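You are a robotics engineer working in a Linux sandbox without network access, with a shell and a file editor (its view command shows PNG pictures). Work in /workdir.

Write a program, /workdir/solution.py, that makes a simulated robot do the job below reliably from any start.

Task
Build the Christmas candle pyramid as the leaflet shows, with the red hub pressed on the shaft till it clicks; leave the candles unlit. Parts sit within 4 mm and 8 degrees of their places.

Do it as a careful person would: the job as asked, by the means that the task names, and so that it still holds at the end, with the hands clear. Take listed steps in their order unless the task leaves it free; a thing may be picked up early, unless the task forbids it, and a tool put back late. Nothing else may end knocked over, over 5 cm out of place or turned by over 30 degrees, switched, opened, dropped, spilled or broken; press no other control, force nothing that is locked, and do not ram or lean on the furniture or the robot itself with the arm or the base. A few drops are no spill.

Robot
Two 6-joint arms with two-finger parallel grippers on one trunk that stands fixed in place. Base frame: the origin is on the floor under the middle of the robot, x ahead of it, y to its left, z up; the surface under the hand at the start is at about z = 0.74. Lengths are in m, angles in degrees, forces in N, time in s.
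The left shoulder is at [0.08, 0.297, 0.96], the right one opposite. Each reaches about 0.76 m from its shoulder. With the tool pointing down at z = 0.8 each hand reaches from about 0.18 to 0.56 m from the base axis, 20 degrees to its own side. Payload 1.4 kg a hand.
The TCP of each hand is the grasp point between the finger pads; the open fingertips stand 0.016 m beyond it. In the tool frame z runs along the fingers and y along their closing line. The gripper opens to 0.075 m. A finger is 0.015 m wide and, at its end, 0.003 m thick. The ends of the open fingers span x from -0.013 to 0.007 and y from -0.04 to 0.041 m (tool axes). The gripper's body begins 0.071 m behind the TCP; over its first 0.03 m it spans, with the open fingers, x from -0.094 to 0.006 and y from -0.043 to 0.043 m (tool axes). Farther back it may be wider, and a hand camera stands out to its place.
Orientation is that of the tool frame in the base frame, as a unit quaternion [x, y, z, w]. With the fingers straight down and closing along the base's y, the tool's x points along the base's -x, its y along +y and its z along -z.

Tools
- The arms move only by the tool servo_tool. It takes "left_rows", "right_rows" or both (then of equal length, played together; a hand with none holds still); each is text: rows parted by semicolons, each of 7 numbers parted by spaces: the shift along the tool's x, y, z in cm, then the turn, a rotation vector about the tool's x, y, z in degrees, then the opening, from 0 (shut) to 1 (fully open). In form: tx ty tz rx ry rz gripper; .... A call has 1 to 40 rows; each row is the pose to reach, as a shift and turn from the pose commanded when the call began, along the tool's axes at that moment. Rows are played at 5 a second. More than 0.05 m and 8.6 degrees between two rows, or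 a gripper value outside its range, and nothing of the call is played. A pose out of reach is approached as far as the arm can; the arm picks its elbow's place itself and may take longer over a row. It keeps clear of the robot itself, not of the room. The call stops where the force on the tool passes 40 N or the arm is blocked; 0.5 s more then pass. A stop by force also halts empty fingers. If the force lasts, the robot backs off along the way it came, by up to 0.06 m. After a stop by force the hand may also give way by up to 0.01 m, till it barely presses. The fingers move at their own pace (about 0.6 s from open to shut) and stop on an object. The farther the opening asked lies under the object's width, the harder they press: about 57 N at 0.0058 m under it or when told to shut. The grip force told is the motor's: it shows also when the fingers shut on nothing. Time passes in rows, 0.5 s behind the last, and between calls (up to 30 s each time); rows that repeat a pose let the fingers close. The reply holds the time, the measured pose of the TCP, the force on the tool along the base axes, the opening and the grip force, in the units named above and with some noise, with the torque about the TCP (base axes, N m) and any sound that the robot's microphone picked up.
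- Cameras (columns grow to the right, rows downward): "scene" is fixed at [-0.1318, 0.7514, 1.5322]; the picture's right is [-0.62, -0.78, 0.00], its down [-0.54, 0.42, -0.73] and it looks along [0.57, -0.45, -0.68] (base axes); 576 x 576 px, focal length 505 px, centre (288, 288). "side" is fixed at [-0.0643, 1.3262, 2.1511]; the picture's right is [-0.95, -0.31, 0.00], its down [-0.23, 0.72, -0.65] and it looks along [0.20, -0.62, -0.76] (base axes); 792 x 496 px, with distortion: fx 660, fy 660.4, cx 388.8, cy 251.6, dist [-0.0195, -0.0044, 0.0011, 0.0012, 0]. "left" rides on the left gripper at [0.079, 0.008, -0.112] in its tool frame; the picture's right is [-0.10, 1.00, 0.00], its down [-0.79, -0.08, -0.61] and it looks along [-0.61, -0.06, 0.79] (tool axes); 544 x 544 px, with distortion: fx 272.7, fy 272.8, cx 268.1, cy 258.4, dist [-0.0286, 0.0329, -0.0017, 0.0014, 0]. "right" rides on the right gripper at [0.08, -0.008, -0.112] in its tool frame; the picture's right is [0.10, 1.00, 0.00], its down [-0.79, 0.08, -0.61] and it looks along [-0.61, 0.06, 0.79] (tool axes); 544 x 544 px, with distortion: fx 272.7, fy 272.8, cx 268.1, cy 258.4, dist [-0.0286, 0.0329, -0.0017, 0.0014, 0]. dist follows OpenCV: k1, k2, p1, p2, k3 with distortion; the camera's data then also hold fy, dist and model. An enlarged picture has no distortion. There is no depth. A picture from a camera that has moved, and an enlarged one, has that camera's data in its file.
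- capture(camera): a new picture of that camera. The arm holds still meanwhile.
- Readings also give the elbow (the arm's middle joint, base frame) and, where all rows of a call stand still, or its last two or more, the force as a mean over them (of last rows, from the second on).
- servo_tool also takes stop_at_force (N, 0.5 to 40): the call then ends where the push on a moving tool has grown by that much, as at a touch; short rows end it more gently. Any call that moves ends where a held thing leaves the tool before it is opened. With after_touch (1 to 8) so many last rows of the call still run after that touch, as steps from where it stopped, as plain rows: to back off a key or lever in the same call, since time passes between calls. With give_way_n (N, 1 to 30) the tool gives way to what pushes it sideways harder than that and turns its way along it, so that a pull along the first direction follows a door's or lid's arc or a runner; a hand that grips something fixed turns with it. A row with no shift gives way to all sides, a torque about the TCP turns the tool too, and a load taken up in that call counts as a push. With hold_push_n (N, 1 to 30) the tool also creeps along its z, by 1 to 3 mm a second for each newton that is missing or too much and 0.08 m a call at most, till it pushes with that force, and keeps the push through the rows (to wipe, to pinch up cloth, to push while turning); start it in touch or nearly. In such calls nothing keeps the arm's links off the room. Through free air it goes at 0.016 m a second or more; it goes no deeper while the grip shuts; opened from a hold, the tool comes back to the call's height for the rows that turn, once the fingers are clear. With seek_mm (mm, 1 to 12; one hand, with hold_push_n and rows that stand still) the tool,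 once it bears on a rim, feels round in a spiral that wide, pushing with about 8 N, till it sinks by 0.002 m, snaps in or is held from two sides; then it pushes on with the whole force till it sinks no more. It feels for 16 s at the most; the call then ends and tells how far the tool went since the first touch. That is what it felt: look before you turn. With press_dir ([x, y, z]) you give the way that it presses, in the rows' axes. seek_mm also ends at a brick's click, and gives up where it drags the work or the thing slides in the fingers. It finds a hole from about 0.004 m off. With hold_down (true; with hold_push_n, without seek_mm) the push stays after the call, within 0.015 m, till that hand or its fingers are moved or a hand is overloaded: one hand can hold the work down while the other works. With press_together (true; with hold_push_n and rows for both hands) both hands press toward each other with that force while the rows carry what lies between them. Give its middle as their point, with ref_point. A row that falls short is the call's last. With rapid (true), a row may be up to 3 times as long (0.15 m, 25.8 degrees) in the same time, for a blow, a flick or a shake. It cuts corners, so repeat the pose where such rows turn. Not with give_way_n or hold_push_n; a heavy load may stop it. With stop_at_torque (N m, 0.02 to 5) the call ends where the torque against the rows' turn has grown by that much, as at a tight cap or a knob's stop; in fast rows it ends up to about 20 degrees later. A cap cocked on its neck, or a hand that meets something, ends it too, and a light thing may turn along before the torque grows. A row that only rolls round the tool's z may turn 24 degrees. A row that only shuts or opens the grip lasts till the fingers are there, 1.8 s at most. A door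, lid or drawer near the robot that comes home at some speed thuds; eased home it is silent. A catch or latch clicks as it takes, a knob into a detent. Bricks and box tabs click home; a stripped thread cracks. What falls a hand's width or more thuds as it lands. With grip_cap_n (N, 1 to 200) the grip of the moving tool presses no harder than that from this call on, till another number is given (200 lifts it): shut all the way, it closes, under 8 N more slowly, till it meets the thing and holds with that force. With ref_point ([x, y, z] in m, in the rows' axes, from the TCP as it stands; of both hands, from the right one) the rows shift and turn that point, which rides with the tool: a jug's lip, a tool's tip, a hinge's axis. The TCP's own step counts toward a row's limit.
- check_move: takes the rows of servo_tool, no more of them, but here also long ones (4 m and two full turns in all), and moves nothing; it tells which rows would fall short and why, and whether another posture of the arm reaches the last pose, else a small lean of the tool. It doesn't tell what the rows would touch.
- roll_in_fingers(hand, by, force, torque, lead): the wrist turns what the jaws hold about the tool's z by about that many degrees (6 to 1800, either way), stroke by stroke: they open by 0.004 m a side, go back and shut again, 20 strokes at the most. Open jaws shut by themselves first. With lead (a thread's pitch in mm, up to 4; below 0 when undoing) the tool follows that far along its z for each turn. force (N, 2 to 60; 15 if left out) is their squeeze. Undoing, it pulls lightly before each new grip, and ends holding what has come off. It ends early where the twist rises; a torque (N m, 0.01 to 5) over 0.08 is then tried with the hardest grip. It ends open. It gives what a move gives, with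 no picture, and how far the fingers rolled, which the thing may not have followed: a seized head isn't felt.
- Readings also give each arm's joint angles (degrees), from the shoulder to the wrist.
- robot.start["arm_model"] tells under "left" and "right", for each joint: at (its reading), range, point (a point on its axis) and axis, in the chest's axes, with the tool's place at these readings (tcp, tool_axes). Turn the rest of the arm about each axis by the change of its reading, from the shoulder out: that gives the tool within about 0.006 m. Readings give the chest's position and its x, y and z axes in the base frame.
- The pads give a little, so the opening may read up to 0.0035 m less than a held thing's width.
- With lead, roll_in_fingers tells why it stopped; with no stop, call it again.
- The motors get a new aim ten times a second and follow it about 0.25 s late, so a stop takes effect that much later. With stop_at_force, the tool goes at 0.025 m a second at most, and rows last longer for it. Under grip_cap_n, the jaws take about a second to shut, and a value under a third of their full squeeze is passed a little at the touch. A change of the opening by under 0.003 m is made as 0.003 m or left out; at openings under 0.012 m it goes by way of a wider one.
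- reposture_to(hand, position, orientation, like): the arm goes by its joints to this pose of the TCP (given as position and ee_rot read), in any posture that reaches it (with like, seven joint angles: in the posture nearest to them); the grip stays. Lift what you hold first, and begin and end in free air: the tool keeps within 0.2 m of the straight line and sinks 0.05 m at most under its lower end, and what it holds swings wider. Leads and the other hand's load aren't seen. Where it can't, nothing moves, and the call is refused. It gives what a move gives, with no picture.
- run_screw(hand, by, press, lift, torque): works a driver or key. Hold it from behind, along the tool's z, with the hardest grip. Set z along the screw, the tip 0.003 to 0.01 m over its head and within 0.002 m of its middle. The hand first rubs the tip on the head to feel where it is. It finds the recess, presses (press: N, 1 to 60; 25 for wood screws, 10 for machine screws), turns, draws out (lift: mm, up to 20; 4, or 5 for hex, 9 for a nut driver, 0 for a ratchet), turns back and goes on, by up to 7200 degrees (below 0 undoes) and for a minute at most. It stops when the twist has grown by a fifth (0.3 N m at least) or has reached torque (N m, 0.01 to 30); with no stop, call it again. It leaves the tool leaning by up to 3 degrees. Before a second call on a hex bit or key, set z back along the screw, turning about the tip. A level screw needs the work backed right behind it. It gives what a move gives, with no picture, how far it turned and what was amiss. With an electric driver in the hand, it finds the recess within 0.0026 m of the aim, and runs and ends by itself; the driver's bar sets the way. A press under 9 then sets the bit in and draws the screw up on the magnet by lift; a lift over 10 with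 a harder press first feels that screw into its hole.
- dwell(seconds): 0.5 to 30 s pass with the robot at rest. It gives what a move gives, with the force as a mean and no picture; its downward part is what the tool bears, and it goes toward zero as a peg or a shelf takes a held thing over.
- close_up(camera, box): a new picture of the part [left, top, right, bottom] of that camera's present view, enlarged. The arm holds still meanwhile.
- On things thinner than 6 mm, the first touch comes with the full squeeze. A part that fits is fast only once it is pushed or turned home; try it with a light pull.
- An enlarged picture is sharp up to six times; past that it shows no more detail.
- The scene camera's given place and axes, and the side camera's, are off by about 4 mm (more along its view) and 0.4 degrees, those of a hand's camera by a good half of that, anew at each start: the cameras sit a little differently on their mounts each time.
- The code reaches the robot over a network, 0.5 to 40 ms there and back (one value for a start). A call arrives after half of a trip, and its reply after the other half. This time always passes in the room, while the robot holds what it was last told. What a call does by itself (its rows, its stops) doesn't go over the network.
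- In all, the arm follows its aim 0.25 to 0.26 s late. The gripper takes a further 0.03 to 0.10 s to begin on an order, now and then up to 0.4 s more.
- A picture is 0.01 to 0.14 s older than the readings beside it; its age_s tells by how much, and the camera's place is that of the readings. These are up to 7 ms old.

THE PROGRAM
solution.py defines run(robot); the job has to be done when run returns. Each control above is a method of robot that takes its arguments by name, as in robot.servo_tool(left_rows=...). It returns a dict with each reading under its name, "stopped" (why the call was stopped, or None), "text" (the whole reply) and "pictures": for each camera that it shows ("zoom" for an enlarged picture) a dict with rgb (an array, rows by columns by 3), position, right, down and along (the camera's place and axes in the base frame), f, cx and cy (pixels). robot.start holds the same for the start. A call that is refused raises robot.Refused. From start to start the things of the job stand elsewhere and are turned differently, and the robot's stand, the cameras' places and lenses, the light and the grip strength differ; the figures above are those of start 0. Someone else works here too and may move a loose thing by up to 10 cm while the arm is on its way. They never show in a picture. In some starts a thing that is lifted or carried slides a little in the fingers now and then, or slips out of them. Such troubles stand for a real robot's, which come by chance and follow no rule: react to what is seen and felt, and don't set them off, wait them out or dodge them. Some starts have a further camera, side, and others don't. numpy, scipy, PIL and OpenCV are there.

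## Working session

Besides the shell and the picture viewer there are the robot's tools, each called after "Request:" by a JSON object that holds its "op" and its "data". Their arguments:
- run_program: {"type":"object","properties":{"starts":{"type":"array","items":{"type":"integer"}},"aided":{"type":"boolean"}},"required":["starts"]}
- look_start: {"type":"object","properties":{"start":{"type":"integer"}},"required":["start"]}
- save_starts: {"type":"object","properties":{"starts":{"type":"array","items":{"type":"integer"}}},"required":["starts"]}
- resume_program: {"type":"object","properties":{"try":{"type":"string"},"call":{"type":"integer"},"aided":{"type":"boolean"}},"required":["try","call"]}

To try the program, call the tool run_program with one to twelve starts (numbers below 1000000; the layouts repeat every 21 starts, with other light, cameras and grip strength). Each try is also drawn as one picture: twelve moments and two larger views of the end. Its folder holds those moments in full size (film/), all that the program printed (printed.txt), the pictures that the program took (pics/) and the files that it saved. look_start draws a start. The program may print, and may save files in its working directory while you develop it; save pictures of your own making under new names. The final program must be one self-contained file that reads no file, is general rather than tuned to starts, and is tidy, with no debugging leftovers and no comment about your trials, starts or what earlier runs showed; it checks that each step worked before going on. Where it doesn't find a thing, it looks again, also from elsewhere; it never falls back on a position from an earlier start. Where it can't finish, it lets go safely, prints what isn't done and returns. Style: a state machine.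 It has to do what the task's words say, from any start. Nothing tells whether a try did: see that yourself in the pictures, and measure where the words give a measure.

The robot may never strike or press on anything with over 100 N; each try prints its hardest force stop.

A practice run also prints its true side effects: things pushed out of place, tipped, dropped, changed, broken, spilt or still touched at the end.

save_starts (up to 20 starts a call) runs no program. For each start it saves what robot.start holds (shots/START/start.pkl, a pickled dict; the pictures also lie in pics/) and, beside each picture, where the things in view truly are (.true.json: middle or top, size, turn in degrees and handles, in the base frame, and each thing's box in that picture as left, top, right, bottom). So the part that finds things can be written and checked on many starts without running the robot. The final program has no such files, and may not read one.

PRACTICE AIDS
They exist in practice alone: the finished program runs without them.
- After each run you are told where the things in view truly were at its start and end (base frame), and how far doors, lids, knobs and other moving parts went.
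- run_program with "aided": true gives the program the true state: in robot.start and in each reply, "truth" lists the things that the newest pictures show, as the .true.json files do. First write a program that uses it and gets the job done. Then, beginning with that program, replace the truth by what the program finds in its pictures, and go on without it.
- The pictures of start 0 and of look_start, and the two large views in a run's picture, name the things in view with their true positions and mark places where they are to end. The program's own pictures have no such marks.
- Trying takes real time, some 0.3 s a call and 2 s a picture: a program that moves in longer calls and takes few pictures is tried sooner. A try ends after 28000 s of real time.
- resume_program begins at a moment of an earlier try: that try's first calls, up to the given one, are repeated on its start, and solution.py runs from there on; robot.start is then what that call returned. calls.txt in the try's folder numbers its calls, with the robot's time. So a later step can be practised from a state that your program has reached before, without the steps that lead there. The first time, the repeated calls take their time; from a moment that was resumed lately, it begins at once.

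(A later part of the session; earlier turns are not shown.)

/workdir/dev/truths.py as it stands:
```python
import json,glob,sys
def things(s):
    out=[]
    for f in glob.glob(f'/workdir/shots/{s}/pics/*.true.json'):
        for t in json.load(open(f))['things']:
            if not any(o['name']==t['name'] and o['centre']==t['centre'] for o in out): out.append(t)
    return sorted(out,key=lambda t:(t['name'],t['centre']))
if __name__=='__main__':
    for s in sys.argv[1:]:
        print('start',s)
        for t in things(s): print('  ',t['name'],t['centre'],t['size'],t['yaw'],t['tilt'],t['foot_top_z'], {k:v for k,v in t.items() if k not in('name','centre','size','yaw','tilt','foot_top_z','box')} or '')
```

Request:
{"op": "run_program", "data": {"starts": [9]}}

```text
start 9: the program crashed; ended at 0 s after 1 calls; force stops 0; side effects: none; picture: runs/004_start9/film.png
truly, at the start (base frame, m): eight-sided pyramid base middle [0.52, 0.06, 0.758], turned -90.0 degrees; white turntable middle [0.565, -0.259, 0.84], turned -90.0 degrees; wooden snowman middle [0.325, 0.208, 0.778], turned -14.0 degrees; wooden fir tree middle [0.29, 0.139, 0.773], turned -115.0 degrees; wooden fir tree middle [0.314, -0.174, 0.782], turned -164.0 degrees; turned pillar middle [0.432, -0.078, 0.819], turned -90.0 degrees; turned pillar middle [0.432, -0.124, 0.819], turned -90.0 degrees; turned pillar middle [0.432, -0.17, 0.819], turned -90.0 degrees; turned pillar middle [0.432, -0.216, 0.819], turned -90.0 degrees; top cross middle [0.565, -0.132, 0.761], turned -90.0 degrees; fan paddle middle [0.349, 0.436, 0.756], turned -48.0 degrees; fan paddle middle [0.433, 0.305, 0.771], turned -90.0 degrees; fan paddle middle [0.433, 0.23, 0.771], turned -90.0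 degrees; fan paddle middle [0.495, 0.384, 0.771], turned 118.0 degrees; fan paddle middle [0.569, 0.305, 0.771], turned -90.0 degrees; fan paddle middle [0.569, 0.23, 0.771], turned -90.0 degrees
truly, at the end (base frame, m): eight-sided pyramid base middle [0.52, 0.06, 0.758], turned -90.0 degrees; white turntable middle [0.565, -0.259, 0.84], turned -90.0 degrees; wooden snowman middle [0.325, 0.208, 0.778], turned -14.0 degrees; wooden fir tree middle [0.29, 0.139, 0.773], turned -115.0 degrees; wooden fir tree middle [0.314, -0.174, 0.782], turned -164.0 degrees; turned pillar middle [0.432, -0.078, 0.819], turned -90.0 degrees; turned pillar middle [0.432, -0.124, 0.819], turned -90.0 degrees; turned pillar middle [0.432, -0.17, 0.819], turned -90.0 degrees; turned pillar middle [0.432, -0.216, 0.819], turned -90.0 degrees; top cross middle [0.565, -0.132, 0.761], turned -90.0 degrees; fan paddle middle [0.349, 0.436, 0.756], turned -48.0 degrees; fan paddle middle [0.433, 0.305, 0.771], turned -90.0 degrees; fan paddle middle [0.433, 0.23, 0.771], turned -90.0 degrees; fan paddle middle [0.495, 0.384, 0.771], turned 118.0 degrees; fan paddle middle [0.569, 0.305, 0.771], turned -90.0 degrees; fan paddle middle [0.569, 0.23, 0.771], turned -90.0 degrees
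3.13.15 (main, Aug  5 2026, 12:25:43) [GCC 15.3.0] /workdir/runs/004_start9 ['.link', 'solution.py', 'printed.txt', 'pics'] ['Refused', 'start']
Traceback (most recent call last):
  File "solution.py", line 8, in run
    print(r['time_s'], time.time()-t, {k:(v if k!='rgb' else v.shape) for k,v in p.items()})
          ~^^^^^^^^^^
KeyError: 'time_s'
```

```bash
cd /workdir; cat > solution.py <<'E'
import sys, os, time
def run(robot):
    for box in ([130,30,330,200],[130,55,230,130],[220,55,320,130],[140,100,240,180],[220,100,320,180],[240,190,340,290],[330,195,430,295],[160,190,260,290]):
        t=time.time()
        r=robot.close_up(camera='scene', box=box)
        p=r['pictures']['zoom']
        print(time.time()-t, {k:(v if k!='rgb' else v.shape) for k,v in p.items()})
    print(r.keys(), r['text'])
    t=time.time()
    r=robot.capture(camera='left')
    print(time.time()-t, r.keys(), r['text'])
    t=time.time()
    r=robot.servo_tool(left_rows='0 0 -1 0 0 0 1')
    print(time.time()-t, r.keys(), r['text'], r['pictures'].keys())
    t=time.time()
    r=robot.dwell(seconds=0.5)
    print(time.time()-t, r.keys(), r['text'], r['pictures'].keys())
    t=time.time()
    r=robot.check_move(left_rows='0 0 -1 0 0 0 1; 0 0 -50 0 0 0 1')
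    print(time.time()-t, r.keys(), r['text'], r['pictures'].keys())
E
```

```text
(no output)
```

Request:
{"op": "run_program", "data": {"starts": [9]}}

```text
start 9: the program ran to its end; ended at 2 s after 12 calls; force stops 0; side effects: none; picture: runs/005_start9/film.png
truly, at the start (base frame, m): eight-sided pyramid base middle [0.52, 0.06, 0.758], turned -90.0 degrees; white turntable middle [0.565, -0.259, 0.84], turned -90.0 degrees; wooden snowman middle [0.325, 0.208, 0.778], turned -14.0 degrees; wooden fir tree middle [0.29, 0.139, 0.773], turned -115.0 degrees; wooden fir tree middle [0.314, -0.174, 0.782], turned -164.0 degrees; turned pillar middle [0.432, -0.078, 0.819], turned -90.0 degrees; turned pillar middle [0.432, -0.124, 0.819], turned -90.0 degrees; turned pillar middle [0.432, -0.17, 0.819], turned -90.0 degrees; turned pillar middle [0.432, -0.216, 0.819], turned -90.0 degrees; top cross middle [0.565, -0.132, 0.761], turned -90.0 degrees; fan paddle middle [0.349, 0.436, 0.756], turned -48.0 degrees; fan paddle middle [0.433, 0.305, 0.771], turned -90.0 degrees; fan paddle middle [0.433, 0.23, 0.771], turned -90.0 degrees; fan paddle middle [0.495, 0.384, 0.771], turned 118.0 degrees; fan paddle middle [0.569, 0.305, 0.771], turned -90.0 degrees; fan paddle middle [0.569, 0.23, 0.771], turned -90.0 degrees
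truly, at the end (base frame, m): eight-sided pyramid base middle [0.52, 0.06, 0.758], turned -90.0 degrees; white turntable middle [0.565, -0.259, 0.84], turned -90.0 degrees; wooden snowman middle [0.325, 0.208, 0.778], turned -14.0 degrees; wooden fir tree middle [0.29, 0.139, 0.773], turned -115.0 degrees; wooden fir tree middle [0.314, -0.174, 0.782], turned -164.0 degrees; turned pillar middle [0.432, -0.078, 0.819], turned -90.0 degrees; turned pillar middle [0.432, -0.124, 0.819], turned -90.0 degrees; turned pillar middle [0.432, -0.17, 0.819], turned -90.0 degrees; turned pillar middle [0.432, -0.216, 0.819], turned -90.0 degrees; top cross middle [0.565, -0.132, 0.761], turned -90.0 degrees; fan paddle middle [0.349, 0.436, 0.756], turned -48.0 degrees; fan paddle middle [0.433, 0.305, 0.771], turned -90.0 degrees; fan paddle middle [0.433, 0.23, 0.771], turned -90.0 degrees; fan paddle middle [0.495, 0.384, 0.771], turned 118.0 degrees; fan paddle middle [0.569, 0.305, 0.771], turned -90.0 degrees; fan paddle middle [0.569, 0.23, 0.771], turned -90.0 degrees
s z of", 'chest position', 'chest axes', 'head pan, tilt', 'pictures']) time_s: 0.9
left_position: [0.2785, 0.4428, 0.9779]
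left_ee_rot: [-0.003, 1.0, 0.005, -0.001]
left_contact_force: [-0.7, -1.7, -2.2]
left_wrist_torque: [0.02, 0.01, -0.01]
left_gripper_width: 0.075
left_grip_force: 0.0
left_joint angles: [-28.3, 5.6, 0.0, 99.3, 74.9, 90.6, -27.9]
left_elbow: [0.1002, 0.3221, 1.223]
right_position: [0.3323, -0.214, 0.9898]
right_ee_rot: [-0.001, 1.0, 0.003, 0.002]
right_contact_force: [0.5, -0.4, 0.3]
right_wrist_torque: [-0.01, -0.04, 0.01]
right_gripper_width: 0.075
right_grip_force: 0.1
right_joint angles: [15.1, 12.0, 0.0, 89.1, 78.7, 89.7, 15.0]
right_elbow: [0.1321, -0.2812, 1.218]
left joints allow a turn about the tool's z of: [90.0, -150.0]
chest position: [-0.0001, 0.0, 0.96]
chest axes: [[1.0, 0.0, 0.0], [0.0, 1.0, 0.0], [0.0, 0.0, 1.0]]
head pan, tilt: [9.8, 64.1] dict_keys([])
0.5069880485534668 dict_keys(['stopped', 'text', 'time_s', 'left_position', 'left_ee_rot', 'left_contact_force', 'left_mean force', 'left_wrist_torque', 'left_gripper_width', 'left_grip_force', 'left_joint angles', 'left_elbow', 'right_position', 'right_ee_rot', 'right_contact_force', 'right_mean force', 'right_wrist_torque', 'right_gripper_width', 'right_grip_force', 'right_joint angles', 'right_elbow', 'chest position', 'chest axes', 'head pan, tilt', 'pictures']) time_s: 2.0
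left_position: [0.2785, 0.4429, 0.9779]
left_ee_rot: [-0.003, 1.0, 0.005, -0.001]
left_contact_force: [-1.2, -0.2, -1.3]
left_mean force: [-0.89, -0.46, -1.73]
left_wrist_torque: [-0.03, -0.03, 0.0]
left_gripper_width: 0.075
left_grip_force: 0.0
left_joint angles: [-28.3, 5.6, 0.0, 99.3, 74.9, 90.6, -27.9]
left_elbow: [0.1002, 0.3221, 1.223]
right_position: [0.3322, -0.214, 0.9898]
right_ee_rot: [-0.001, 1.0, 0.003, 0.002]
right_contact_force: [0.7, 0.2, -0.6]
right_mean force: [-0.01, 0.02, 0.38]
right_wrist_torque: [-0.01, 0.01, 0.03]
right_gripper_width: 0.075
right_grip_force: 0.0
right_joint angles: [15.1, 12.0, 0.0, 89.1, 78.7, 89.7, 15.0]
right_elbow: [0.1321, -0.2812, 1.218]
chest position: [-0.0001, 0.0, 0.96]
chest axes: [[1.0, 0.0, 0.0], [0.0, 1.0, 0.0], [0.0, 0.0, 1.0]]
head pan, tilt: [9.8, 64.1] dict_keys([])
0.08546972274780273 dict_keys(['stopped', 'text', 'left hand would fall short', 'pictures']) left hand would fall short: row 2 (row 2: joint 4 at its end (1 is at the shoulder); short by 0.445 m and 0.0 degrees; no clear posture reaches the last pose from here) dict_keys([])
```

```bash
cd /workdir; head -c 3000 runs/005_start9/printed.txt; ls runs/005_start9/pics runs/005_start9; cat runs/005_start9/calls.txt; python3 -c "
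from PIL import Image
import glob
fs=sorted(glob.glob('runs/005_start9/pics/*zoom*.png'))
ims=[Image.open(f) for f in fs]
print([i.size for i in ims])
W=ims[1].size[0];H=ims[1].size[1]+80
im=Image.new('RGB',(W*2,H*2))
for k in range(4): im.paste(ims[1+k],(W*(k%2),H*(k//2)))
im.save('tmp/a.png')
"
```

```text
0.5733420848846436 {'position': array([0.0153, 0.0106, 1.4838]), 'right': array([ 0.1706, -0.9853,  0.    ]), 'down': array([-0.8867, -0.1535, -0.436 ]), 'along': array([ 0.4296,  0.0744, -0.8999]), 'f': 818.5, 'cx': 455.0, 'cy': 786.2, 'age_s': 0.049, 'rgb': (576, 576, 3)}
0.4540383815765381 {'position': array([0.0153, 0.0107, 1.4838]), 'right': array([ 0.1706, -0.9853,  0.    ]), 'down': array([-0.8867, -0.1536, -0.436 ]), 'along': array([ 0.4296,  0.0744, -0.8999]), 'f': 1637.0, 'cx': 910.1, 'cy': 1414.1, 'age_s': 0.036, 'rgb': (576, 576, 3)}
0.39463210105895996 {'position': array([0.0153, 0.0107, 1.4838]), 'right': array([ 0.1707, -0.9853,  0.    ]), 'down': array([-0.8867, -0.1536, -0.436 ]), 'along': array([ 0.4296,  0.0744, -0.8999]), 'f': 1637.0, 'cx': 391.7, 'cy': 1414.1, 'age_s': 0.033, 'rgb': (576, 576, 3)}
0.38260316848754883 {'position': array([0.0153, 0.0107, 1.4838]), 'right': array([ 0.1707, -0.9853,  0.    ]), 'down': array([-0.8867, -0.1536, -0.436 ]), 'along': array([ 0.4296,  0.0744, -0.8999]), 'f': 1637.0, 'cx': 852.5, 'cy': 1140.5, 'age_s': 0.053, 'rgb': (576, 576, 3)}
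0.38655924797058105 {'position': array([0.0153, 0.0107, 1.4838]), 'right': array([ 0.1707, -0.9853,  0.    ]), 'down': array([-0.8867, -0.1536, -0.436 ]), 'along': array([ 0.4296,  0.0744, -0.8999]), 'f': 1637.0, 'cx': 391.7, 'cy': 1140.5, 'age_s': 0.04, 'rgb': (576, 576, 3)}
0.3905971050262451 {'position': array([0.0153, 0.0107, 1.4838]), 'right': array([ 0.1707, -0.9853,  0.    ]), 'down': array([-0.8867, -0.1536, -0.436 ]), 'along': array([ 0.4296,  0.0744, -0.8999]), 'f': 1637.0, 'cx': 276.5, 'cy': 564.5, 'age_s': 0.027, 'rgb': (576, 576, 3)}
0.4091501235961914 {'position': array([0.0153, 0.0107, 1.4838]), 'right': array([ 0.1707, -0.9853,  0.    ]), 'down': array([-0.8867, -0.1536, -0.436 ]), 'along': array([ 0.4296,  0.0744, -0.8999]), 'f': 1637.0, 'cx': -241.9, 'cy': 535.7, 'age_s': 0.047, 'rgb': (576, 576, 3)}
0.3928976058959961 {'position': array([0.0153, 0.0107, 1.4838]), 'right': array([ 0.1707, -0.9853,  0.    ]), 'down': array([-0.8867, -0.1536, -0.436 ]), 'along': array([ 0.4296,  0.0744, -0.8999]), 'f': 1637.0, 'cx': 737.3, 'cy': 564.5, 'age_s': 0.043, 'rgb': (576, 576, 3)}
dict_keys(['stopped', 'text', '5.76 times; it has an f, cx and cy of its own', 'pictures']) 5.76 times; it has an f, cx and cy of its own
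0.54681396484375 dict_keys(['stopped', 'text', 'taken', 'pictures']) taken
0.40789031982421875 dict_keys(['stopped', 'text', 'time_s', 'left_position', 'left_ee_rot', 'left_contact_force', 'left_wrist_torque', 'left_gripper_width', 'left_grip_force', 'left_joint angles', 'left_elbow', 'right_position', 'right_ee_rot', 'right_contact_force', 'right_wrist_torque', 'right_gripper_width', 'right_grip_force', 'right_joint angles', 'right_elbow', "left joints allow a turn about the tool's z of", 'chest position', 'chest axes', 'head pan, tilt', 'pictures']) time_s: 0.9
left_position: [0.2785, 0.4428, 0.9779]
left_ee_rot: [-0.003, 1.0, 0.005, -0.0runs/005_start9:
calls.txt
film
film.png
pics
printed.txt
solution.py

runs/005_start9/pics:
000_left.json
000_left.png
000_right.json
000_right.png
000_scene.json
000_scene.png
000_side.json
000_side.png
001_zoom.json
001_zoom.png
002_zoom.json
002_zoom.png
003_zoom.json
003_zoom.png
004_zoom.json
004_zoom.png
005_zoom.json
005_zoom.png
006_zoom.json
006_zoom.png
007_zoom.json
007_zoom.png
008_zoom.json
008_zoom.png
009_left.json
009_left.png
1 0.0 s close_up
2 0.1 s close_up
3 0.1 s close_up
4 0.1 s close_up
5 0.1 s close_up
6 0.1 s close_up
7 0.2 s close_up
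8 0.2 s close_up
9 0.2 s capture
10 0.9 s servo_tool
11 2.0 s dwell
12 2.0 s check_move
[(576, 576), (576, 576), (576, 576), (576, 576), (576, 576), (576, 576), (576, 576), (576, 576)]
```

View /workdir/tmp/a.png

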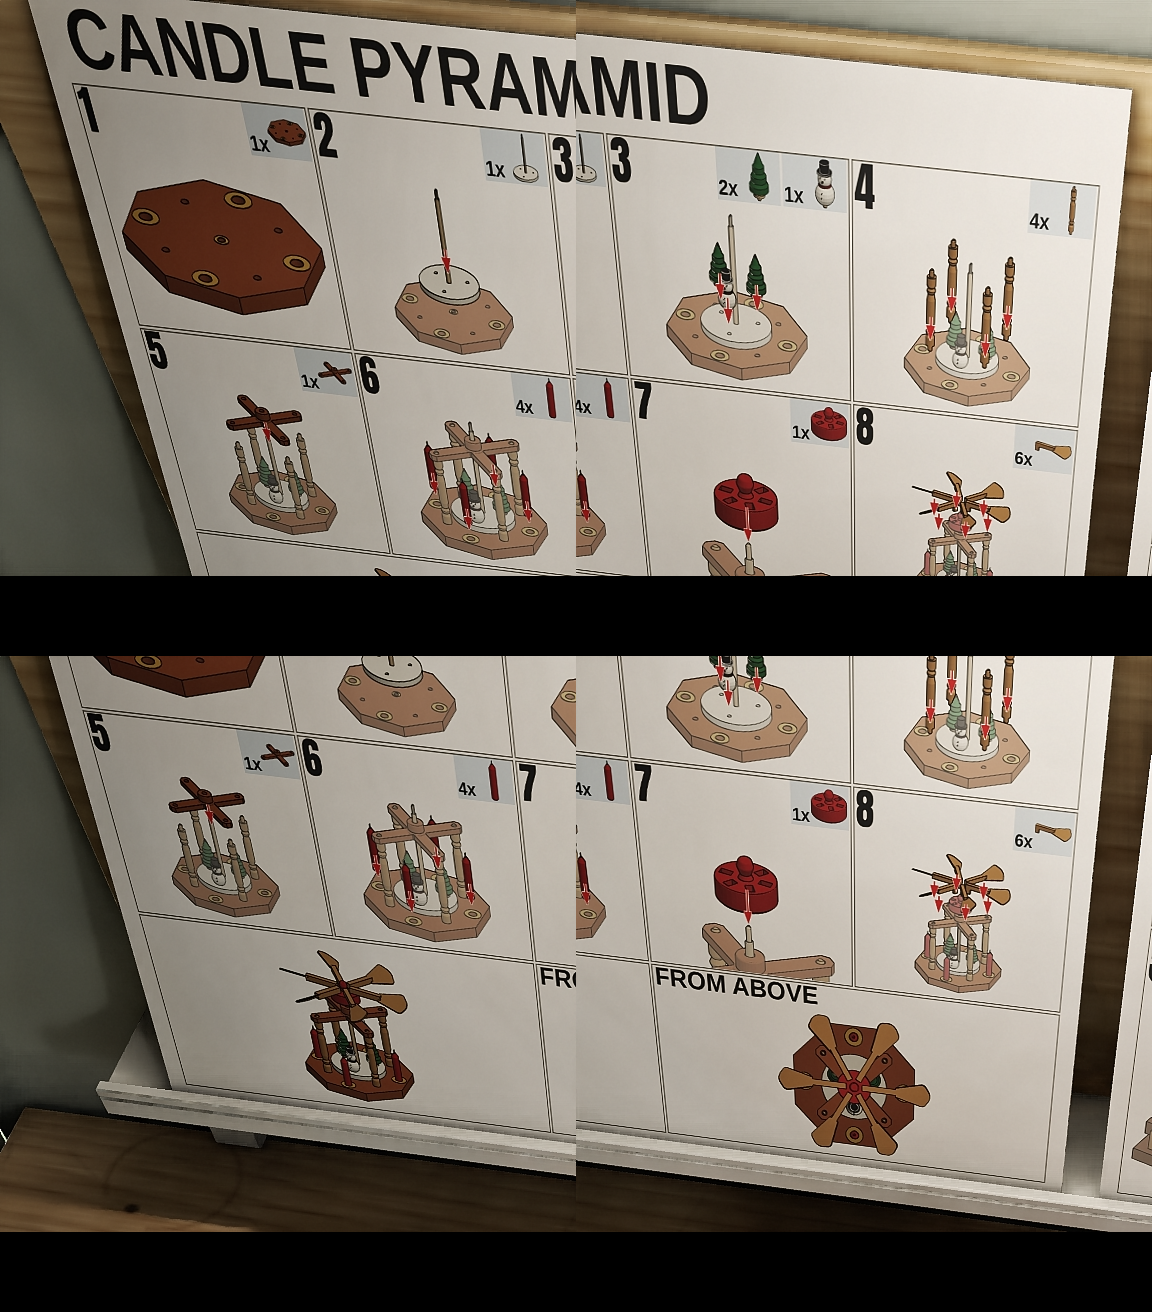

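View /workdir/runs/005_start9/film.png

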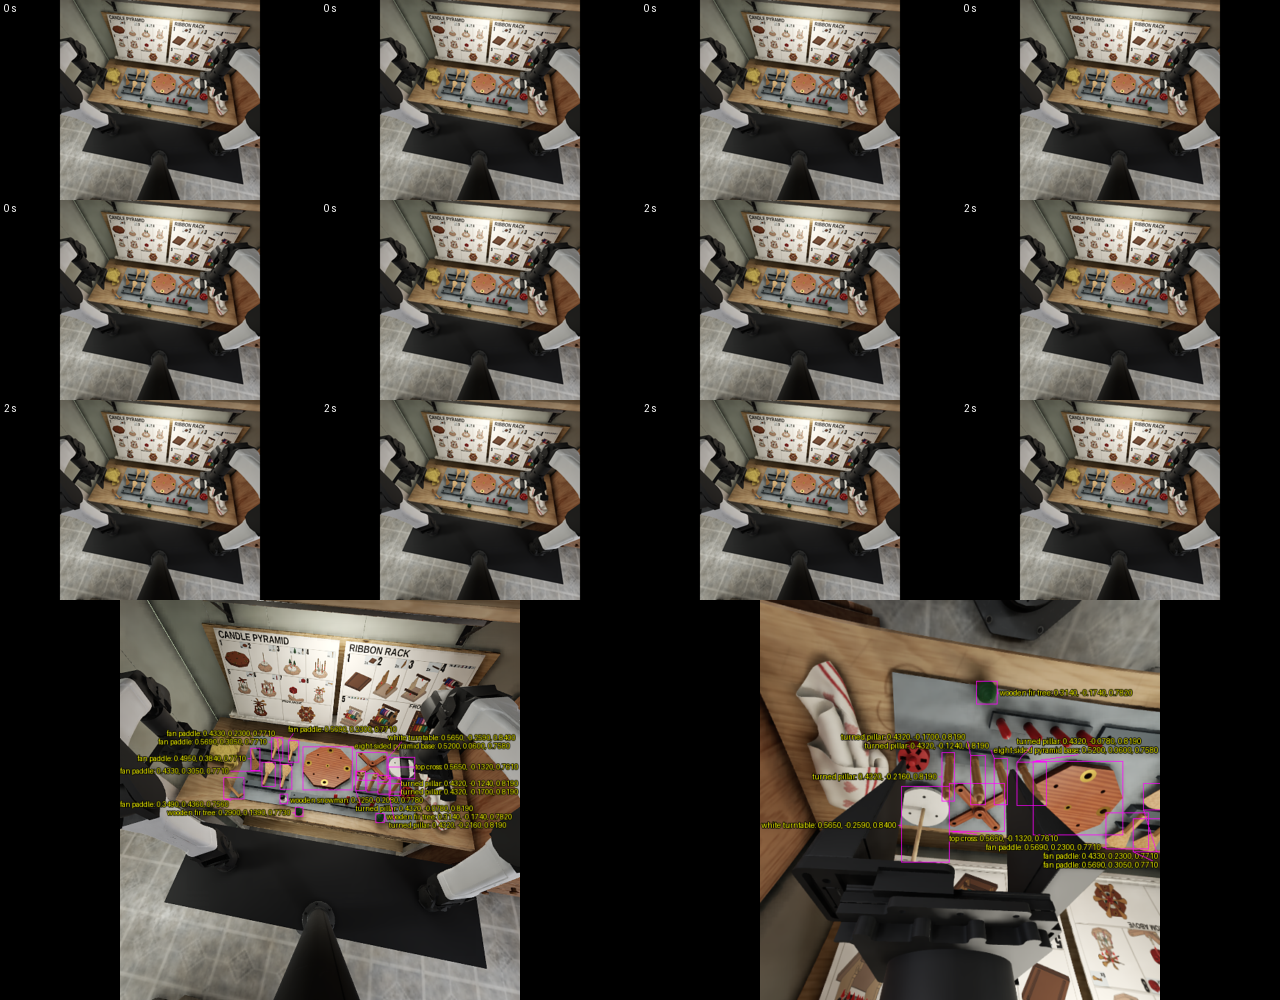

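```bash
cd /workdir; cat > dev/proj.py <<'E'
import numpy as np
def project(p, X):
    X=np.atleast_2d(X)-np.asarray(p['position'])
    z=X@np.asarray(p['along']); x=X@np.asarray(p['right'])/z; y=X@np.asarray(p['down'])/z
    if 'dist' in p:
        k1,k2,p1,p2,k3=p['dist']; r2=x*x+y*y; s=1+k1*r2+k2*r2**2+k3*r2**3
        x,y=x*s+2*p1*x*y+p2*(r2+2*x*x), y*s+p1*(r2+2*y*y)+2*p2*x*y
    return np.stack([p['f']*x+p['cx'], p.get('fy',p['f'])*y+p['cy']],1)
E
python3 - <<'E'
import sys,pickle; sys.path.insert(0,'/workdir/dev')
from truths import things
import numpy as np
for s in range(40):
    d=pickle.load(open(f'/workdir/shots/{s}/start.pkl','rb'))
    T=things(s)
    b=[t for t in T if 'base' in t['name']][0]
    p=d['pictures']['scene']
    print(s,b['centre'],b['yaw'],'scene',p['position'].round(2),p['f'],p['rgb'].shape[:2],'dist' in p, 'head' if 'head pan, tilt' in d else '', 'side' if 'side' in d['pictures'] else '', 'hand f',d['pictures']['left']['f'],d['pictures']['left']['rgb'].shape[:2], np.round(d['left_position'],2),np.round(d['right_position'],2))
E
```

```text
0 [0.52, 0.21, 0.758] -90.0 scene [-0.13  0.75  1.53] 505.0 (576, 576) False  side hand f 272.7 (544, 544) [0.3  0.26 0.99] [ 0.27 -0.01  0.97]
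1 [0.47, 0.01, 0.758] -90.0 scene [-0.38 -1.25  1.88] 791.3 (576, 576) False  side hand f 272.7 (544, 544) [0.27 0.04 0.97] [ 0.34 -0.25  0.97]
2 [0.526, 0.065, 0.758] -89.0 scene [-0.03  0.94  1.81] 791.3 (576, 576) False  side hand f 272.7 (544, 544) [0.32 0.09 0.97] [ 0.3  -0.14  0.97]
3 [0.566, 0.218, 0.758] -90.0 scene [0.05 0.92 1.44] 483.2 (576, 576) False  side hand f 272.7 (544, 544) [0.33 0.26 1.01] [ 0.27 -0.05  0.97]
4 [0.579, 0.066, 0.758] -90.0 scene [0.28 0.64 1.68] 556.0 (576, 576) False  side hand f 272.7 (544, 544) [0.27 0.45 1.01] [ 0.31 -0.12  0.97]
5 [0.526, 0.054, 0.758] -91.0 scene [0.16 0.66 1.66] 623.3 (576, 576) False  side hand f 272.7 (544, 544) [0.27 0.07 0.97] [ 0.31 -0.13  0.97]
6 [0.57, 0.16, 0.758] -90.0 scene [ 0.22 -0.42  1.65] 566.2 (576, 576) False  side hand f 272.7 (544, 544) [0.35 0.22 0.99] [ 0.27 -0.06  0.97]
7 [0.563, 0.163, 0.758] 90.0 scene [0.1  0.75 1.62] 551.7 (576, 576) False  side hand f 272.7 (544, 544) [0.32 0.23 1.02] [ 0.27 -0.04  0.97]
8 [0.556, 0.038, 0.758] -90.0 scene [0.03 0.   1.5 ] 266.2 (576, 576) False head side hand f 272.7 (544, 544) [0.31 0.12 0.97] [ 0.24 -0.48  1.03]
9 [0.52, 0.06, 0.758] -90.0 scene [0.02 0.01 1.48] 284.2 (576, 576) False head side hand f 272.7 (544, 544) [0.28 0.44 0.97] [ 0.33 -0.21  0.99]
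10 [0.52, 0.06, 0.758] -90.0 scene [-0.09  0.73  1.45] 482.2 (576, 576) False  side hand f 272.7 (544, 544) [0.31 0.11 0.97] [ 0.3  -0.15  1.02]
11 [0.518, 0.162, 0.758] -92.0 scene [0.02 0.01 1.49] 296.8 (576, 576) False head side hand f 272.7 (544, 544) [0.28 0.18 1.02] [ 0.27 -0.06  0.97]
12 [0.52, 0.16, 0.758] -90.0 scene [-0.16  0.76  1.46] 467.0 (576, 576) False  side hand f 272.7 (544, 544) [0.29 0.17 1.  ] [ 0.26 -0.07  0.97]
13 [0.571, 0.108, 0.758] -88.0 scene [-0.06  0.81  1.38] 471.4 (576, 576) False  side hand f 272.7 (544, 544) [0.29 0.16 1.01] [ 0.26 -0.1   1.02]
14 [0.57, 0.16, 0.758] -90.0 scene [-0.19  1.01  1.72] 651.5 (576, 576) False  side hand f 272.7 (544, 544) [0.36 0.22 0.97] [ 0.27 -0.04  0.97]
15 [0.52, 0.11, 0.758] -90.0 scene [0.03 0.81 1.46] 600.7 (576, 576) False  side hand f 272.7 (544, 544) [0.3  0.15 1.  ] [ 0.32 -0.08  0.97]
16 [0.57, 0.01, 0.758] -90.0 scene [ 0.03 -0.46  1.7 ] 470.6 (576, 576) False  side hand f 272.7 (544, 544) [0.28 0.43 0.97] [ 0.24 -0.49  0.99]
17 [0.47, 0.06, 0.758] -90.0 scene [-0.04  0.03  1.82] 665.5 (576, 576) False  side hand f 272.7 (544, 544) [0.26 0.45 0.99] [ 0.3  -0.15  0.99]
18 [0.57, 0.06, 0.758] -90.0 scene [ 0.03 -0.46  1.78] 675.4 (576, 576) False  side hand f 272.7 (544, 544) [0.3  0.14 0.97] [ 0.25 -0.47  1.02]
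19 [0.601, 0.089, 0.758] -3.0 scene [-0.13  1.01  1.6 ] 791.3 (576, 576) False  side hand f 272.7 (544, 544) [0.3  0.15 0.97] [ 0.26 -0.47  0.97]
20 [0.573, 0.155, 0.758] -91.0 scene [0.18 0.7  1.68] 584.9 (576, 576) False  side hand f 272.7 (544, 544) [0.23 0.49 1.01] [ 0.27 -0.05  0.97]
21 [0.52, 0.21, 0.758] -90.0 scene [-0.03  0.96  1.38] 461.6 (576, 576) False  side hand f 272.7 (544, 544) [0.3  0.26 0.97] [ 0.27 -0.05  0.97]
22 [0.47, 0.01, 0.758] -90.0 scene [0.39 0.06 1.9 ] 476.1 (576, 576) False  side hand f 272.7 (544, 544) [0.29 0.41 0.97] [ 0.34 -0.2   0.97]
23 [0.526, 0.065, 0.758] -89.0 scene [-0.05  0.74  1.45] 470.7 (576, 576) False  side hand f 272.7 (544, 544) [0.32 0.1  0.97] [ 0.25 -0.47  0.97]
24 [0.566, 0.217, 0.758] -90.0 scene [-0.39  1.01  1.55] 630.9 (576, 576) False  side hand f 272.7 (544, 544) [0.32 0.23 0.97] [ 0.27 -0.07  1.01]
25 [0.579, 0.066, 0.758] -90.0 scene [-0.8  -1.19  2.23] 791.3 (576, 576) False  side hand f 272.7 (544, 544) [0.31 0.12 0.99] [ 0.34 -0.2   0.97]
26 [0.526, 0.054, 0.758] -91.0 scene [0.11 0.7  1.6 ] 459.8 (576, 576) False  side hand f 272.7 (544, 544) [0.31 0.11 0.97] [ 0.35 -0.19  0.97]
27 [0.57, 0.16, 0.758] -90.0 scene [0.18 0.74 1.64] 544.3 (576, 576) False  side hand f 272.7 (544, 544) [0.24 0.48 0.97] [ 0.27 -0.05  1.  ]
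28 [0.563, 0.164, 0.758] 90.0 scene [0.09 0.78 1.59] 540.2 (576, 576) False  side hand f 272.7 (544, 544) [0.34 0.2  0.97] [ 0.27 -0.06  0.97]
29 [0.556, 0.038, 0.758] -90.0 scene [ 0.15 -0.56  1.72] 480.1 (576, 576) False  side hand f 272.7 (544, 544) [0.27 0.05 0.97] [ 0.24 -0.48  1.01]
30 [0.52, 0.06, 0.758] -90.0 scene [-0.38 -0.69  1.62] 791.3 (576, 576) False  side hand f 272.7 (544, 544) [0.28 0.44 0.97] [ 0.3  -0.14  0.97]
31 [0.52, 0.06, 0.758] -90.0 scene [-0.01 -0.45  1.76] 534.3 (576, 576) False  side hand f 272.7 (544, 544) [0.3  0.15 1.02] [ 0.26 -0.46  1.02]
32 [0.518, 0.162, 0.758] -92.0 scene [-0.03  0.86  1.41] 480.7 (576, 576) False  side hand f 272.7 (544, 544) [0.33 0.21 0.97] [ 0.27 -0.03  1.  ]
33 [0.52, 0.16, 0.758] -90.0 scene [0.02 0.02 1.49] 289.7 (576, 576) False head side hand f 272.7 (544, 544) [0.3  0.15 1.01] [ 0.27 -0.06  0.97]
34 [0.571, 0.108, 0.758] -88.0 scene [0.03 0.85 1.42] 460.3 (576, 576) False  side hand f 272.7 (544, 544) [0.35 0.2  0.97] [ 0.32 -0.1   0.97]
35 [0.57, 0.16, 0.758] -90.0 scene [-0.23  1.04  1.65] 654.8 (576, 576) False  side hand f 272.7 (544, 544) [0.31 0.24 0.97] [ 0.32 -0.1   0.97]
36 [0.52, 0.11, 0.758] -90.0 scene [0.02 0.01 1.48] 220.4 (576, 576) False head side hand f 272.7 (544, 544) [0.24 0.48 1.03] [ 0.27 -0.06  0.97]
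37 [0.57, 0.01, 0.758] -90.0 scene [0.42 0.04 2.27] 791.3 (576, 576) False  side hand f 272.7 (544, 544) [0.32 0.1  0.97] [ 0.24 -0.49  1.03]
38 [0.47, 0.06, 0.758] -90.0 scene [0.03 0.73 1.56] 461.3 (576, 576) False  side hand f 272.7 (544, 544) [0.3  0.14 0.97] [ 0.31 -0.13  1.01]
39 [0.57, 0.06, 0.758] -90.0 scene [ 0.14 -0.59  1.73] 488.4 (576, 576) False  side hand f 272.7 (544, 544) [0.26 0.46 0.97] [ 0.26 -0.47  0.97]
```

```bash
cd /workdir; python3 - <<'E'
import sys,pickle; sys.path.insert(0,'/workdir/dev')
from truths import things
import numpy as np
for s in range(21):
    T=things(s)
    for t in things(s+21) if s+21<40 else []:
        if not any(o['name']==t['name'] and np.linalg.norm(np.subtract(o['centre'],t['centre']))<0.004 for o in T): t['name']+='*'; T.append(t)
    print('start',s)
    o=''
    for t in T:
        n=t['name'].split()[-1]
        if n=='pillar' and abs(t['centre'][2]-0.819)<0.001 and t['tilt']==0: n='P'; o+=f" P{t['centre'][:2]}"; continue
        if n=='paddle' and t['tilt']==0 and abs(t['yaw']+90)<3: o+=f" r"; continue
        o+=f" {n}{t['centre']}y{t['yaw']:.0f}"+(f"t{t['tilt']}" if t['tilt'] else '')
    print(o.replace(', ',',').replace('0.','.'))
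E
python3 -c "
from PIL import Image
im=Image.new('RGB',(576*3,576*2))
for i,s in enumerate([18,19,20,22,37,28]):
    im.paste(Image.open(f'shots/{s}/pics/000_scene.png'),(576*(i%3),576*(i//3)))
im.save(f'tmp/a.png')
"
```

```text
start 0
 base[.52,.21,.758]y-90 paddle[.354,.597,.749]y-87t49 r paddle[.454,.395,.756]y-12t36 r r r cross[.565,.018,.761]y-90 P[.432,-.066] P[.432,-.02] P[.432,.026] P[.432,.072] turntable[.565,-.109,.84]y-90 tree[.314,.17,.782]y150 tree[.34,.473,.782]y13 snowman[.294,.41,.769]y92
start 1
 base[.47,.01,.758]y-90 paddle[.266,.163,.759]y-128t93 r r r r r cross[.515,-.182,.761]y-90 P[.382,-.266] P[.382,-.22] P[.382,-.174] P[.382,-.128] turntable[.515,-.309,.84]y-90 tree[.246,-.11,.773]y93 tree[.291,.253,.782]y111 snowman[.364,.15,.778]y-140
start 2
 base[.526,.065,.758]y-89 paddle[.384,.391,.771]y-48t1 r r r r r cross[.576,-.126,.761]y-89 P[.441,-.076] P[.442,-.122] P[.444,-.168] P[.445,-.214] turntable[.579,-.253,.84]y-89 tree[.326,.004,.782]y-3 tree[.362,.116,.785]y-22 snowman[.289,.277,.769]y-111
start 3
 base[.566,.218,.758]y-90 paddle[.351,.397,.751]y-171t32 r r r r r cross[.612,.026,.761]y-90 P[.479,-.059] P[.479,-.013] P[.479,.033] P[.479,.079] turntable[.612,-.101,.84]y-90 tree[.37,.534,.782]y-152 tree[.377,-.04,.782]y-35 snowman[.508,.439,.778]y148
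start 4
 base[.579,.066,.758]y-90 paddle[.411,.41,.754]y-3t36 r r r r paddle[.631,.407,.762]y73t9 cross[.625,-.126,.761]y-90 P[.492,-.211] P[.492,-.165] P[.492,-.119] P[.492,-.073] turntable[.625,-.253,.84]y-90 tree[.373,-.109,.782]y100 tree[.38,.205,.782]y-103 snowman[.335,.15,.769]y55
start 5
 base[.526,.054,.758]y-91 paddle[.317,.157,.753]y148t20 r r r r r cross[.569,-.138,.761]y-91 P[.435,-.221] P[.436,-.175] P[.436,-.129] P[.436,-.083] turntable[.568,-.265,.84]y-91 tree[.29,.253,.773]y-1 tree[.305,.034,.773]y158 snowman[.344,.27,.778]y106
start 6
 base[.57,.16,.758]y-90 paddle[.322,.446,.745]y-35t33 paddle[.461,.397,.77]y-93t33 r r r paddle[.635,.496,.762]y65t9 cross[.615,-.032,.761]y-90 P[.482,-.116] P[.482,-.07] P[.482,-.024] P[.482,.022] turntable[.615,-.159,.84]y-90 tree[.369,.319,.782]y-43 tree[.386,-.074,.782]y1 snowman[.338,.232,.769]y-125
start 7
 base[.563,.163,.758]y90 paddle[.356,.327,.764]y-107t30 paddle[.403,.494,.772]y-134t12 r r r r cross[.559,-.037,.761]y-92 P[.424,-.116] P[.425,-.07] P[.427,-.024] P[.428,.021] turntable[.555,-.164,.84]y-92 tree[.349,.394,.782]y-85 tree[.404,.088,.782]y140 snowman[.409,.263,.778]y-7
start 8
 base[.556,.038,.758]y-90 paddle[.353,.307,.752]y-66t82 r r r r paddle[.662,.386,.754]y88t36 cross[.622,-.174,.761]y-90 P[.489,-.258] P[.489,-.212] P[.489,-.166] P[.489,-.12] turntable[.622,-.301,.84]y-90 tree[.352,.215,.773]y20 tree[.374,.04,.782]y-69 snowman[.368,.128,.778]y-153
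start 9
 base[.52,.06,.758]y-90 paddle[.349,.436,.756]y-48t82 r r paddle[.495,.384,.771]y118 r r cross[.565,-.132,.761]y-90 P[.432,-.216] P[.432,-.17] P[.432,-.124] P[.432,-.078] turntable[.565,-.259,.84]y-90 tree[.29,.139,.773]y-115 tree[.314,-.174,.782]y-164 snowman[.325,.208,.778]y-14
start 10
 base[.52,.06,.758]y-90 paddle[.288,.325,.752]y-58t82 r r paddle[.497,.204,.762]y-89t9 paddle[.605,.386,.756]y47t36 paddle[.616,.233,.756]y175t36 cross[.565,-.132,.761]y-90 P[.432,-.216] P[.432,-.17] P[.432,-.124] P[.432,-.078] turntable[.565,-.259,.84]y-90 tree[.3,.057,.773]y-11 tree[.427,.183,.761]y-142t103 snowman[.313,.107,.778]y145
start 11
 base[.518,.162,.758]y-92 paddle[.328,.402,.753]y-159t19 r paddle[.449,.391,.768]y-45t14 r r paddle[.6,.41,.764]y-98t25 cross[.557,-.032,.761]y-92 P[.421,-.111] P[.423,-.065] P[.424,-.019] P[.426,.027] turntable[.553,-.159,.84]y-92 tree[.357,.167,.785]y-92 tree[.422,.276,.761]y-106t103 snowman[.358,.223,.781]y-92
start 12
 base[.52,.16,.758]y-90 paddle[.298,.334,.756]y9t82 r paddle[.466,.383,.756]y-164t36 r r paddle[.588,.497,.766]y109t31 cross[.565,-.032,.761]y-90 P[.432,-.116] P[.432,-.07] P[.432,-.024] P[.432,.022] turntable[.565,-.159,.84]y-90 tree[.292,.22,.773]y0 tree[.363,-.082,.782]y-168 snowman[.358,.216,.781]y-90
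start 13
 base[.571,.108,.758]y-88 paddle[.338,.285,.752]y-65t82 paddle[.407,.507,.756]y-25t82 r paddle[.538,.258,.761]y40t82 r paddle[.642,.355,.762]y-98t40 cross[.623,-.082,.761]y-88 P[.488,-.033] P[.49,-.079] P[.492,-.125] P[.494,-.171] turntable[.629,-.209,.84]y-88 tree[.351,.414,.782]y114 tree[.368,.017,.782]y108 snowman[.407,.158,.781]y-88
start 14
 base[.57,.16,.758]y-90 paddle[.389,.432,.756]y179t36 paddle[.393,.559,.756]y26t82 paddle[.458,.342,.761]y-176t4 r r r cross[.615,-.032,.761]y-90 P[.482,-.116] P[.482,-.07] P[.482,-.024] P[.482,.022] turntable[.615,-.159,.84]y-90 tree[.348,.05,.773]y84 tree[.348,.248,.773]y102 snowman[.408,.216,.781]y-90
start 15
 base[.52,.11,.758]y-90 paddle[.36,.464,.765]y48t20 r r r r paddle[.589,.285,.767]y-71t11 cross[.565,-.082,.761]y-90 P[.432,-.166] P[.432,-.12] P[.432,-.074] P[.432,-.028] turntable[.565,-.209,.84]y-90 tree[.288,.105,.752]y-132t104 tree[.295,.273,.773]y72 snowman[.294,.174,.769]y-13
start 16
 base[.57,.01,.758]y-90 paddle[.348,.228,.751]y-156t32 paddle[.468,.344,.771]y56 r paddle[.548,.169,.767]y-93t30 r r cross[.615,-.182,.761]y-90 P[.482,-.266] P[.482,-.22] P[.482,-.174] P[.482,-.128] turntable[.615,-.309,.84]y-90 tree[.408,.01,.785]y-90 tree[.446,.129,.764]y114t90 snowman[.651,.195,.778]y-158
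start 17
 base[.47,.06,.758]y-90 r r r r paddle[.535,.392,.767]y-56t12 paddle[.542,.201,.756]y-87t36 cross[.515,-.132,.761]y-90 P[.382,-.216] P[.382,-.17] P[.382,-.124] P[.382,-.078] turntable[.515,-.259,.84]y-90 tree[.248,.069,.773]y178 tree[.279,.412,.782]y91 snowman[.238,.16,.769]y105
start 18
 base[.57,.06,.758]y-90 paddle[.472,.391,.772]y80t9 r r r r r cross[.615,-.132,.761]y-90 P[.482,-.216] P[.482,-.17] P[.482,-.124] P[.482,-.078] turntable[.615,-.259,.84]y-90 tree[.336,.134,.773]y179 tree[.347,.053,.773]y54 snowman[.364,.377,.778]y36
start 19
 base[.601,.089,.758]y-3 paddle[.353,.135,.751]y-174t32 paddle[.441,.396,.772]y-125t15 r r paddle[.623,.267,.771]y-150t5 paddle[.657,.4,.755]y-91t32 cross[.612,-.132,.761]y-91 P[.477,-.214] P[.478,-.168] P[.479,-.122] P[.48,-.076] turntable[.609,-.259,.84]y-91 tree[.377,.302,.782]y102 tree[.439,.053,.782]y125 snowman[.465,.171,.778]y-7
start 20
 base[.573,.155,.758]y-91 paddle[.37,.449,.753]y151t20 r r r r r cross[.614,-.037,.761]y-91 P[.48,-.119] P[.481,-.073] P[.482,-.027] P[.482,.019] turntable[.612,-.164,.84]y-91 tree[.372,.069,.782]y-95 tree[.377,.285,.782]y-80 snowman[.462,.282,.761]y-77t94
```

View /workdir/tmp/a.png

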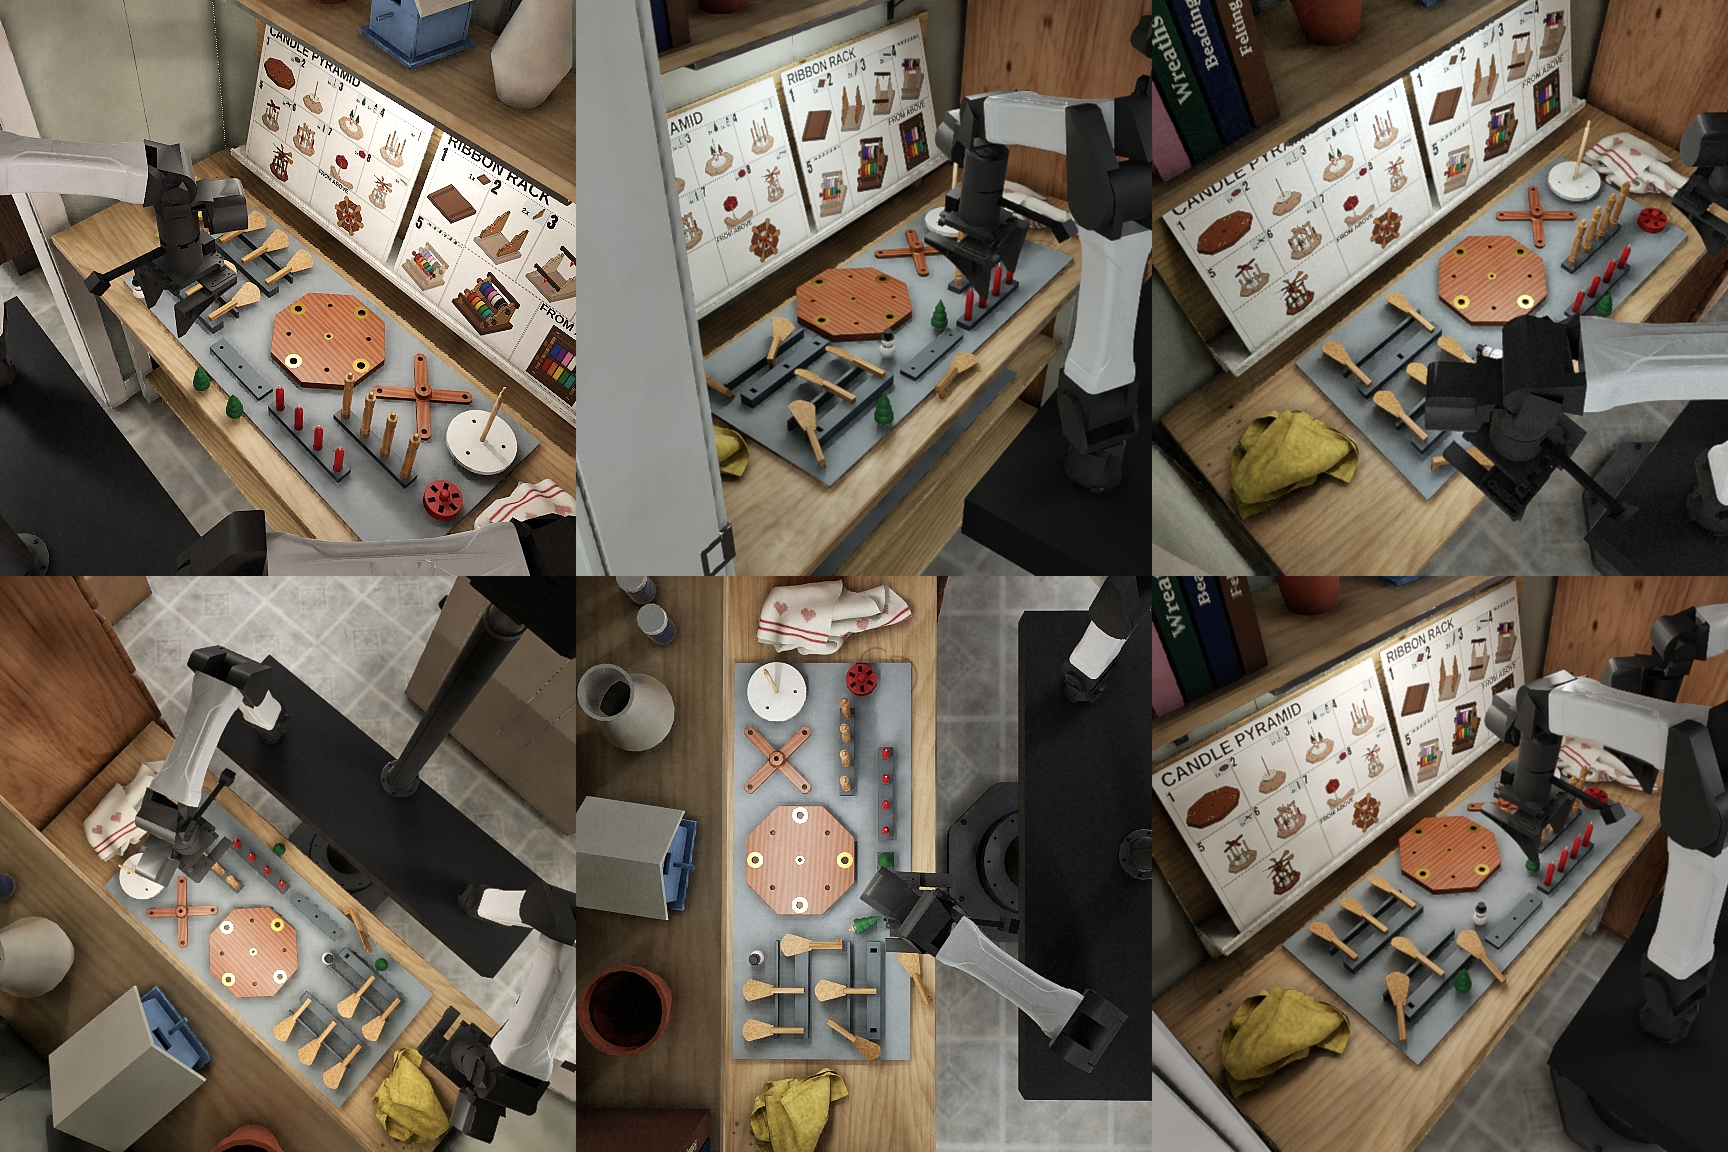

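```bash
cd /workdir; cat > solution.py <<'E'
import numpy as np
def project(p, X):
    X=np.atleast_2d(X)-np.asarray(p['position'])
    z=X@np.asarray(p['along']); x=X@np.asarray(p['right'])/z; y=X@np.asarray(p['down'])/z
    return np.stack([p['f']*x+p['cx'], p.get('fy',p['f'])*y+p['cy']],1)[0]
def run(robot):
    T=robot.start['truth']
    if isinstance(T,dict): print(T.keys())
    print(T)
    p=robot.start['pictures']['scene']
    b=[t for t in T if 'base' in t['name']][0]['centre']
    for d in ([0,0,0],[.045,-.19,0],[.045,-.32,0.04],[-.11,-.33,0],[-.088,-.2,.05],[-.16,-.12,.03],[-.16,.05,0],[-.087,.17,0],[-.087,.3,0],[.05,.17,0],[.05,.3,0],[-.2,.15,0]):
        u,v=project(p,np.add(b,d))
        u=min(max(u,48),528); v=min(max(v,48),528)
        r=robot.close_up(camera='scene', box=[int(u-48),int(v-48),int(u+48),int(v+48)])
    print(r.get('truth'))
E
cat > dev/mont.py <<'E'
import sys,glob
from PIL import Image, ImageDraw
def mont(fs,out,cols=3,size=576,label=True):
    rows=(len(fs)+cols-1)//cols
    im=Image.new('RGB',(size*cols,size*rows))
    for k,f in enumerate(fs):
        i=Image.open(f).convert('RGB'); s=size/max(i.size)
        if abs(s-1)>1e-3: i=i.resize((int(i.size[0]*s),int(i.size[1]*s)),Image.LANCZOS)
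        if label: ImageDraw.Draw(i).text((4,4),f.split('/')[-1],fill=(255,255,0))
        im.paste(i,(size*(k%cols),size*(k//cols)))
    im.save(out)
if __name__=='__main__':
    mont(sys.argv[4:],sys.argv[1],int(sys.argv[2]),int(sys.argv[3]))
E
```

```text
(no output)
```

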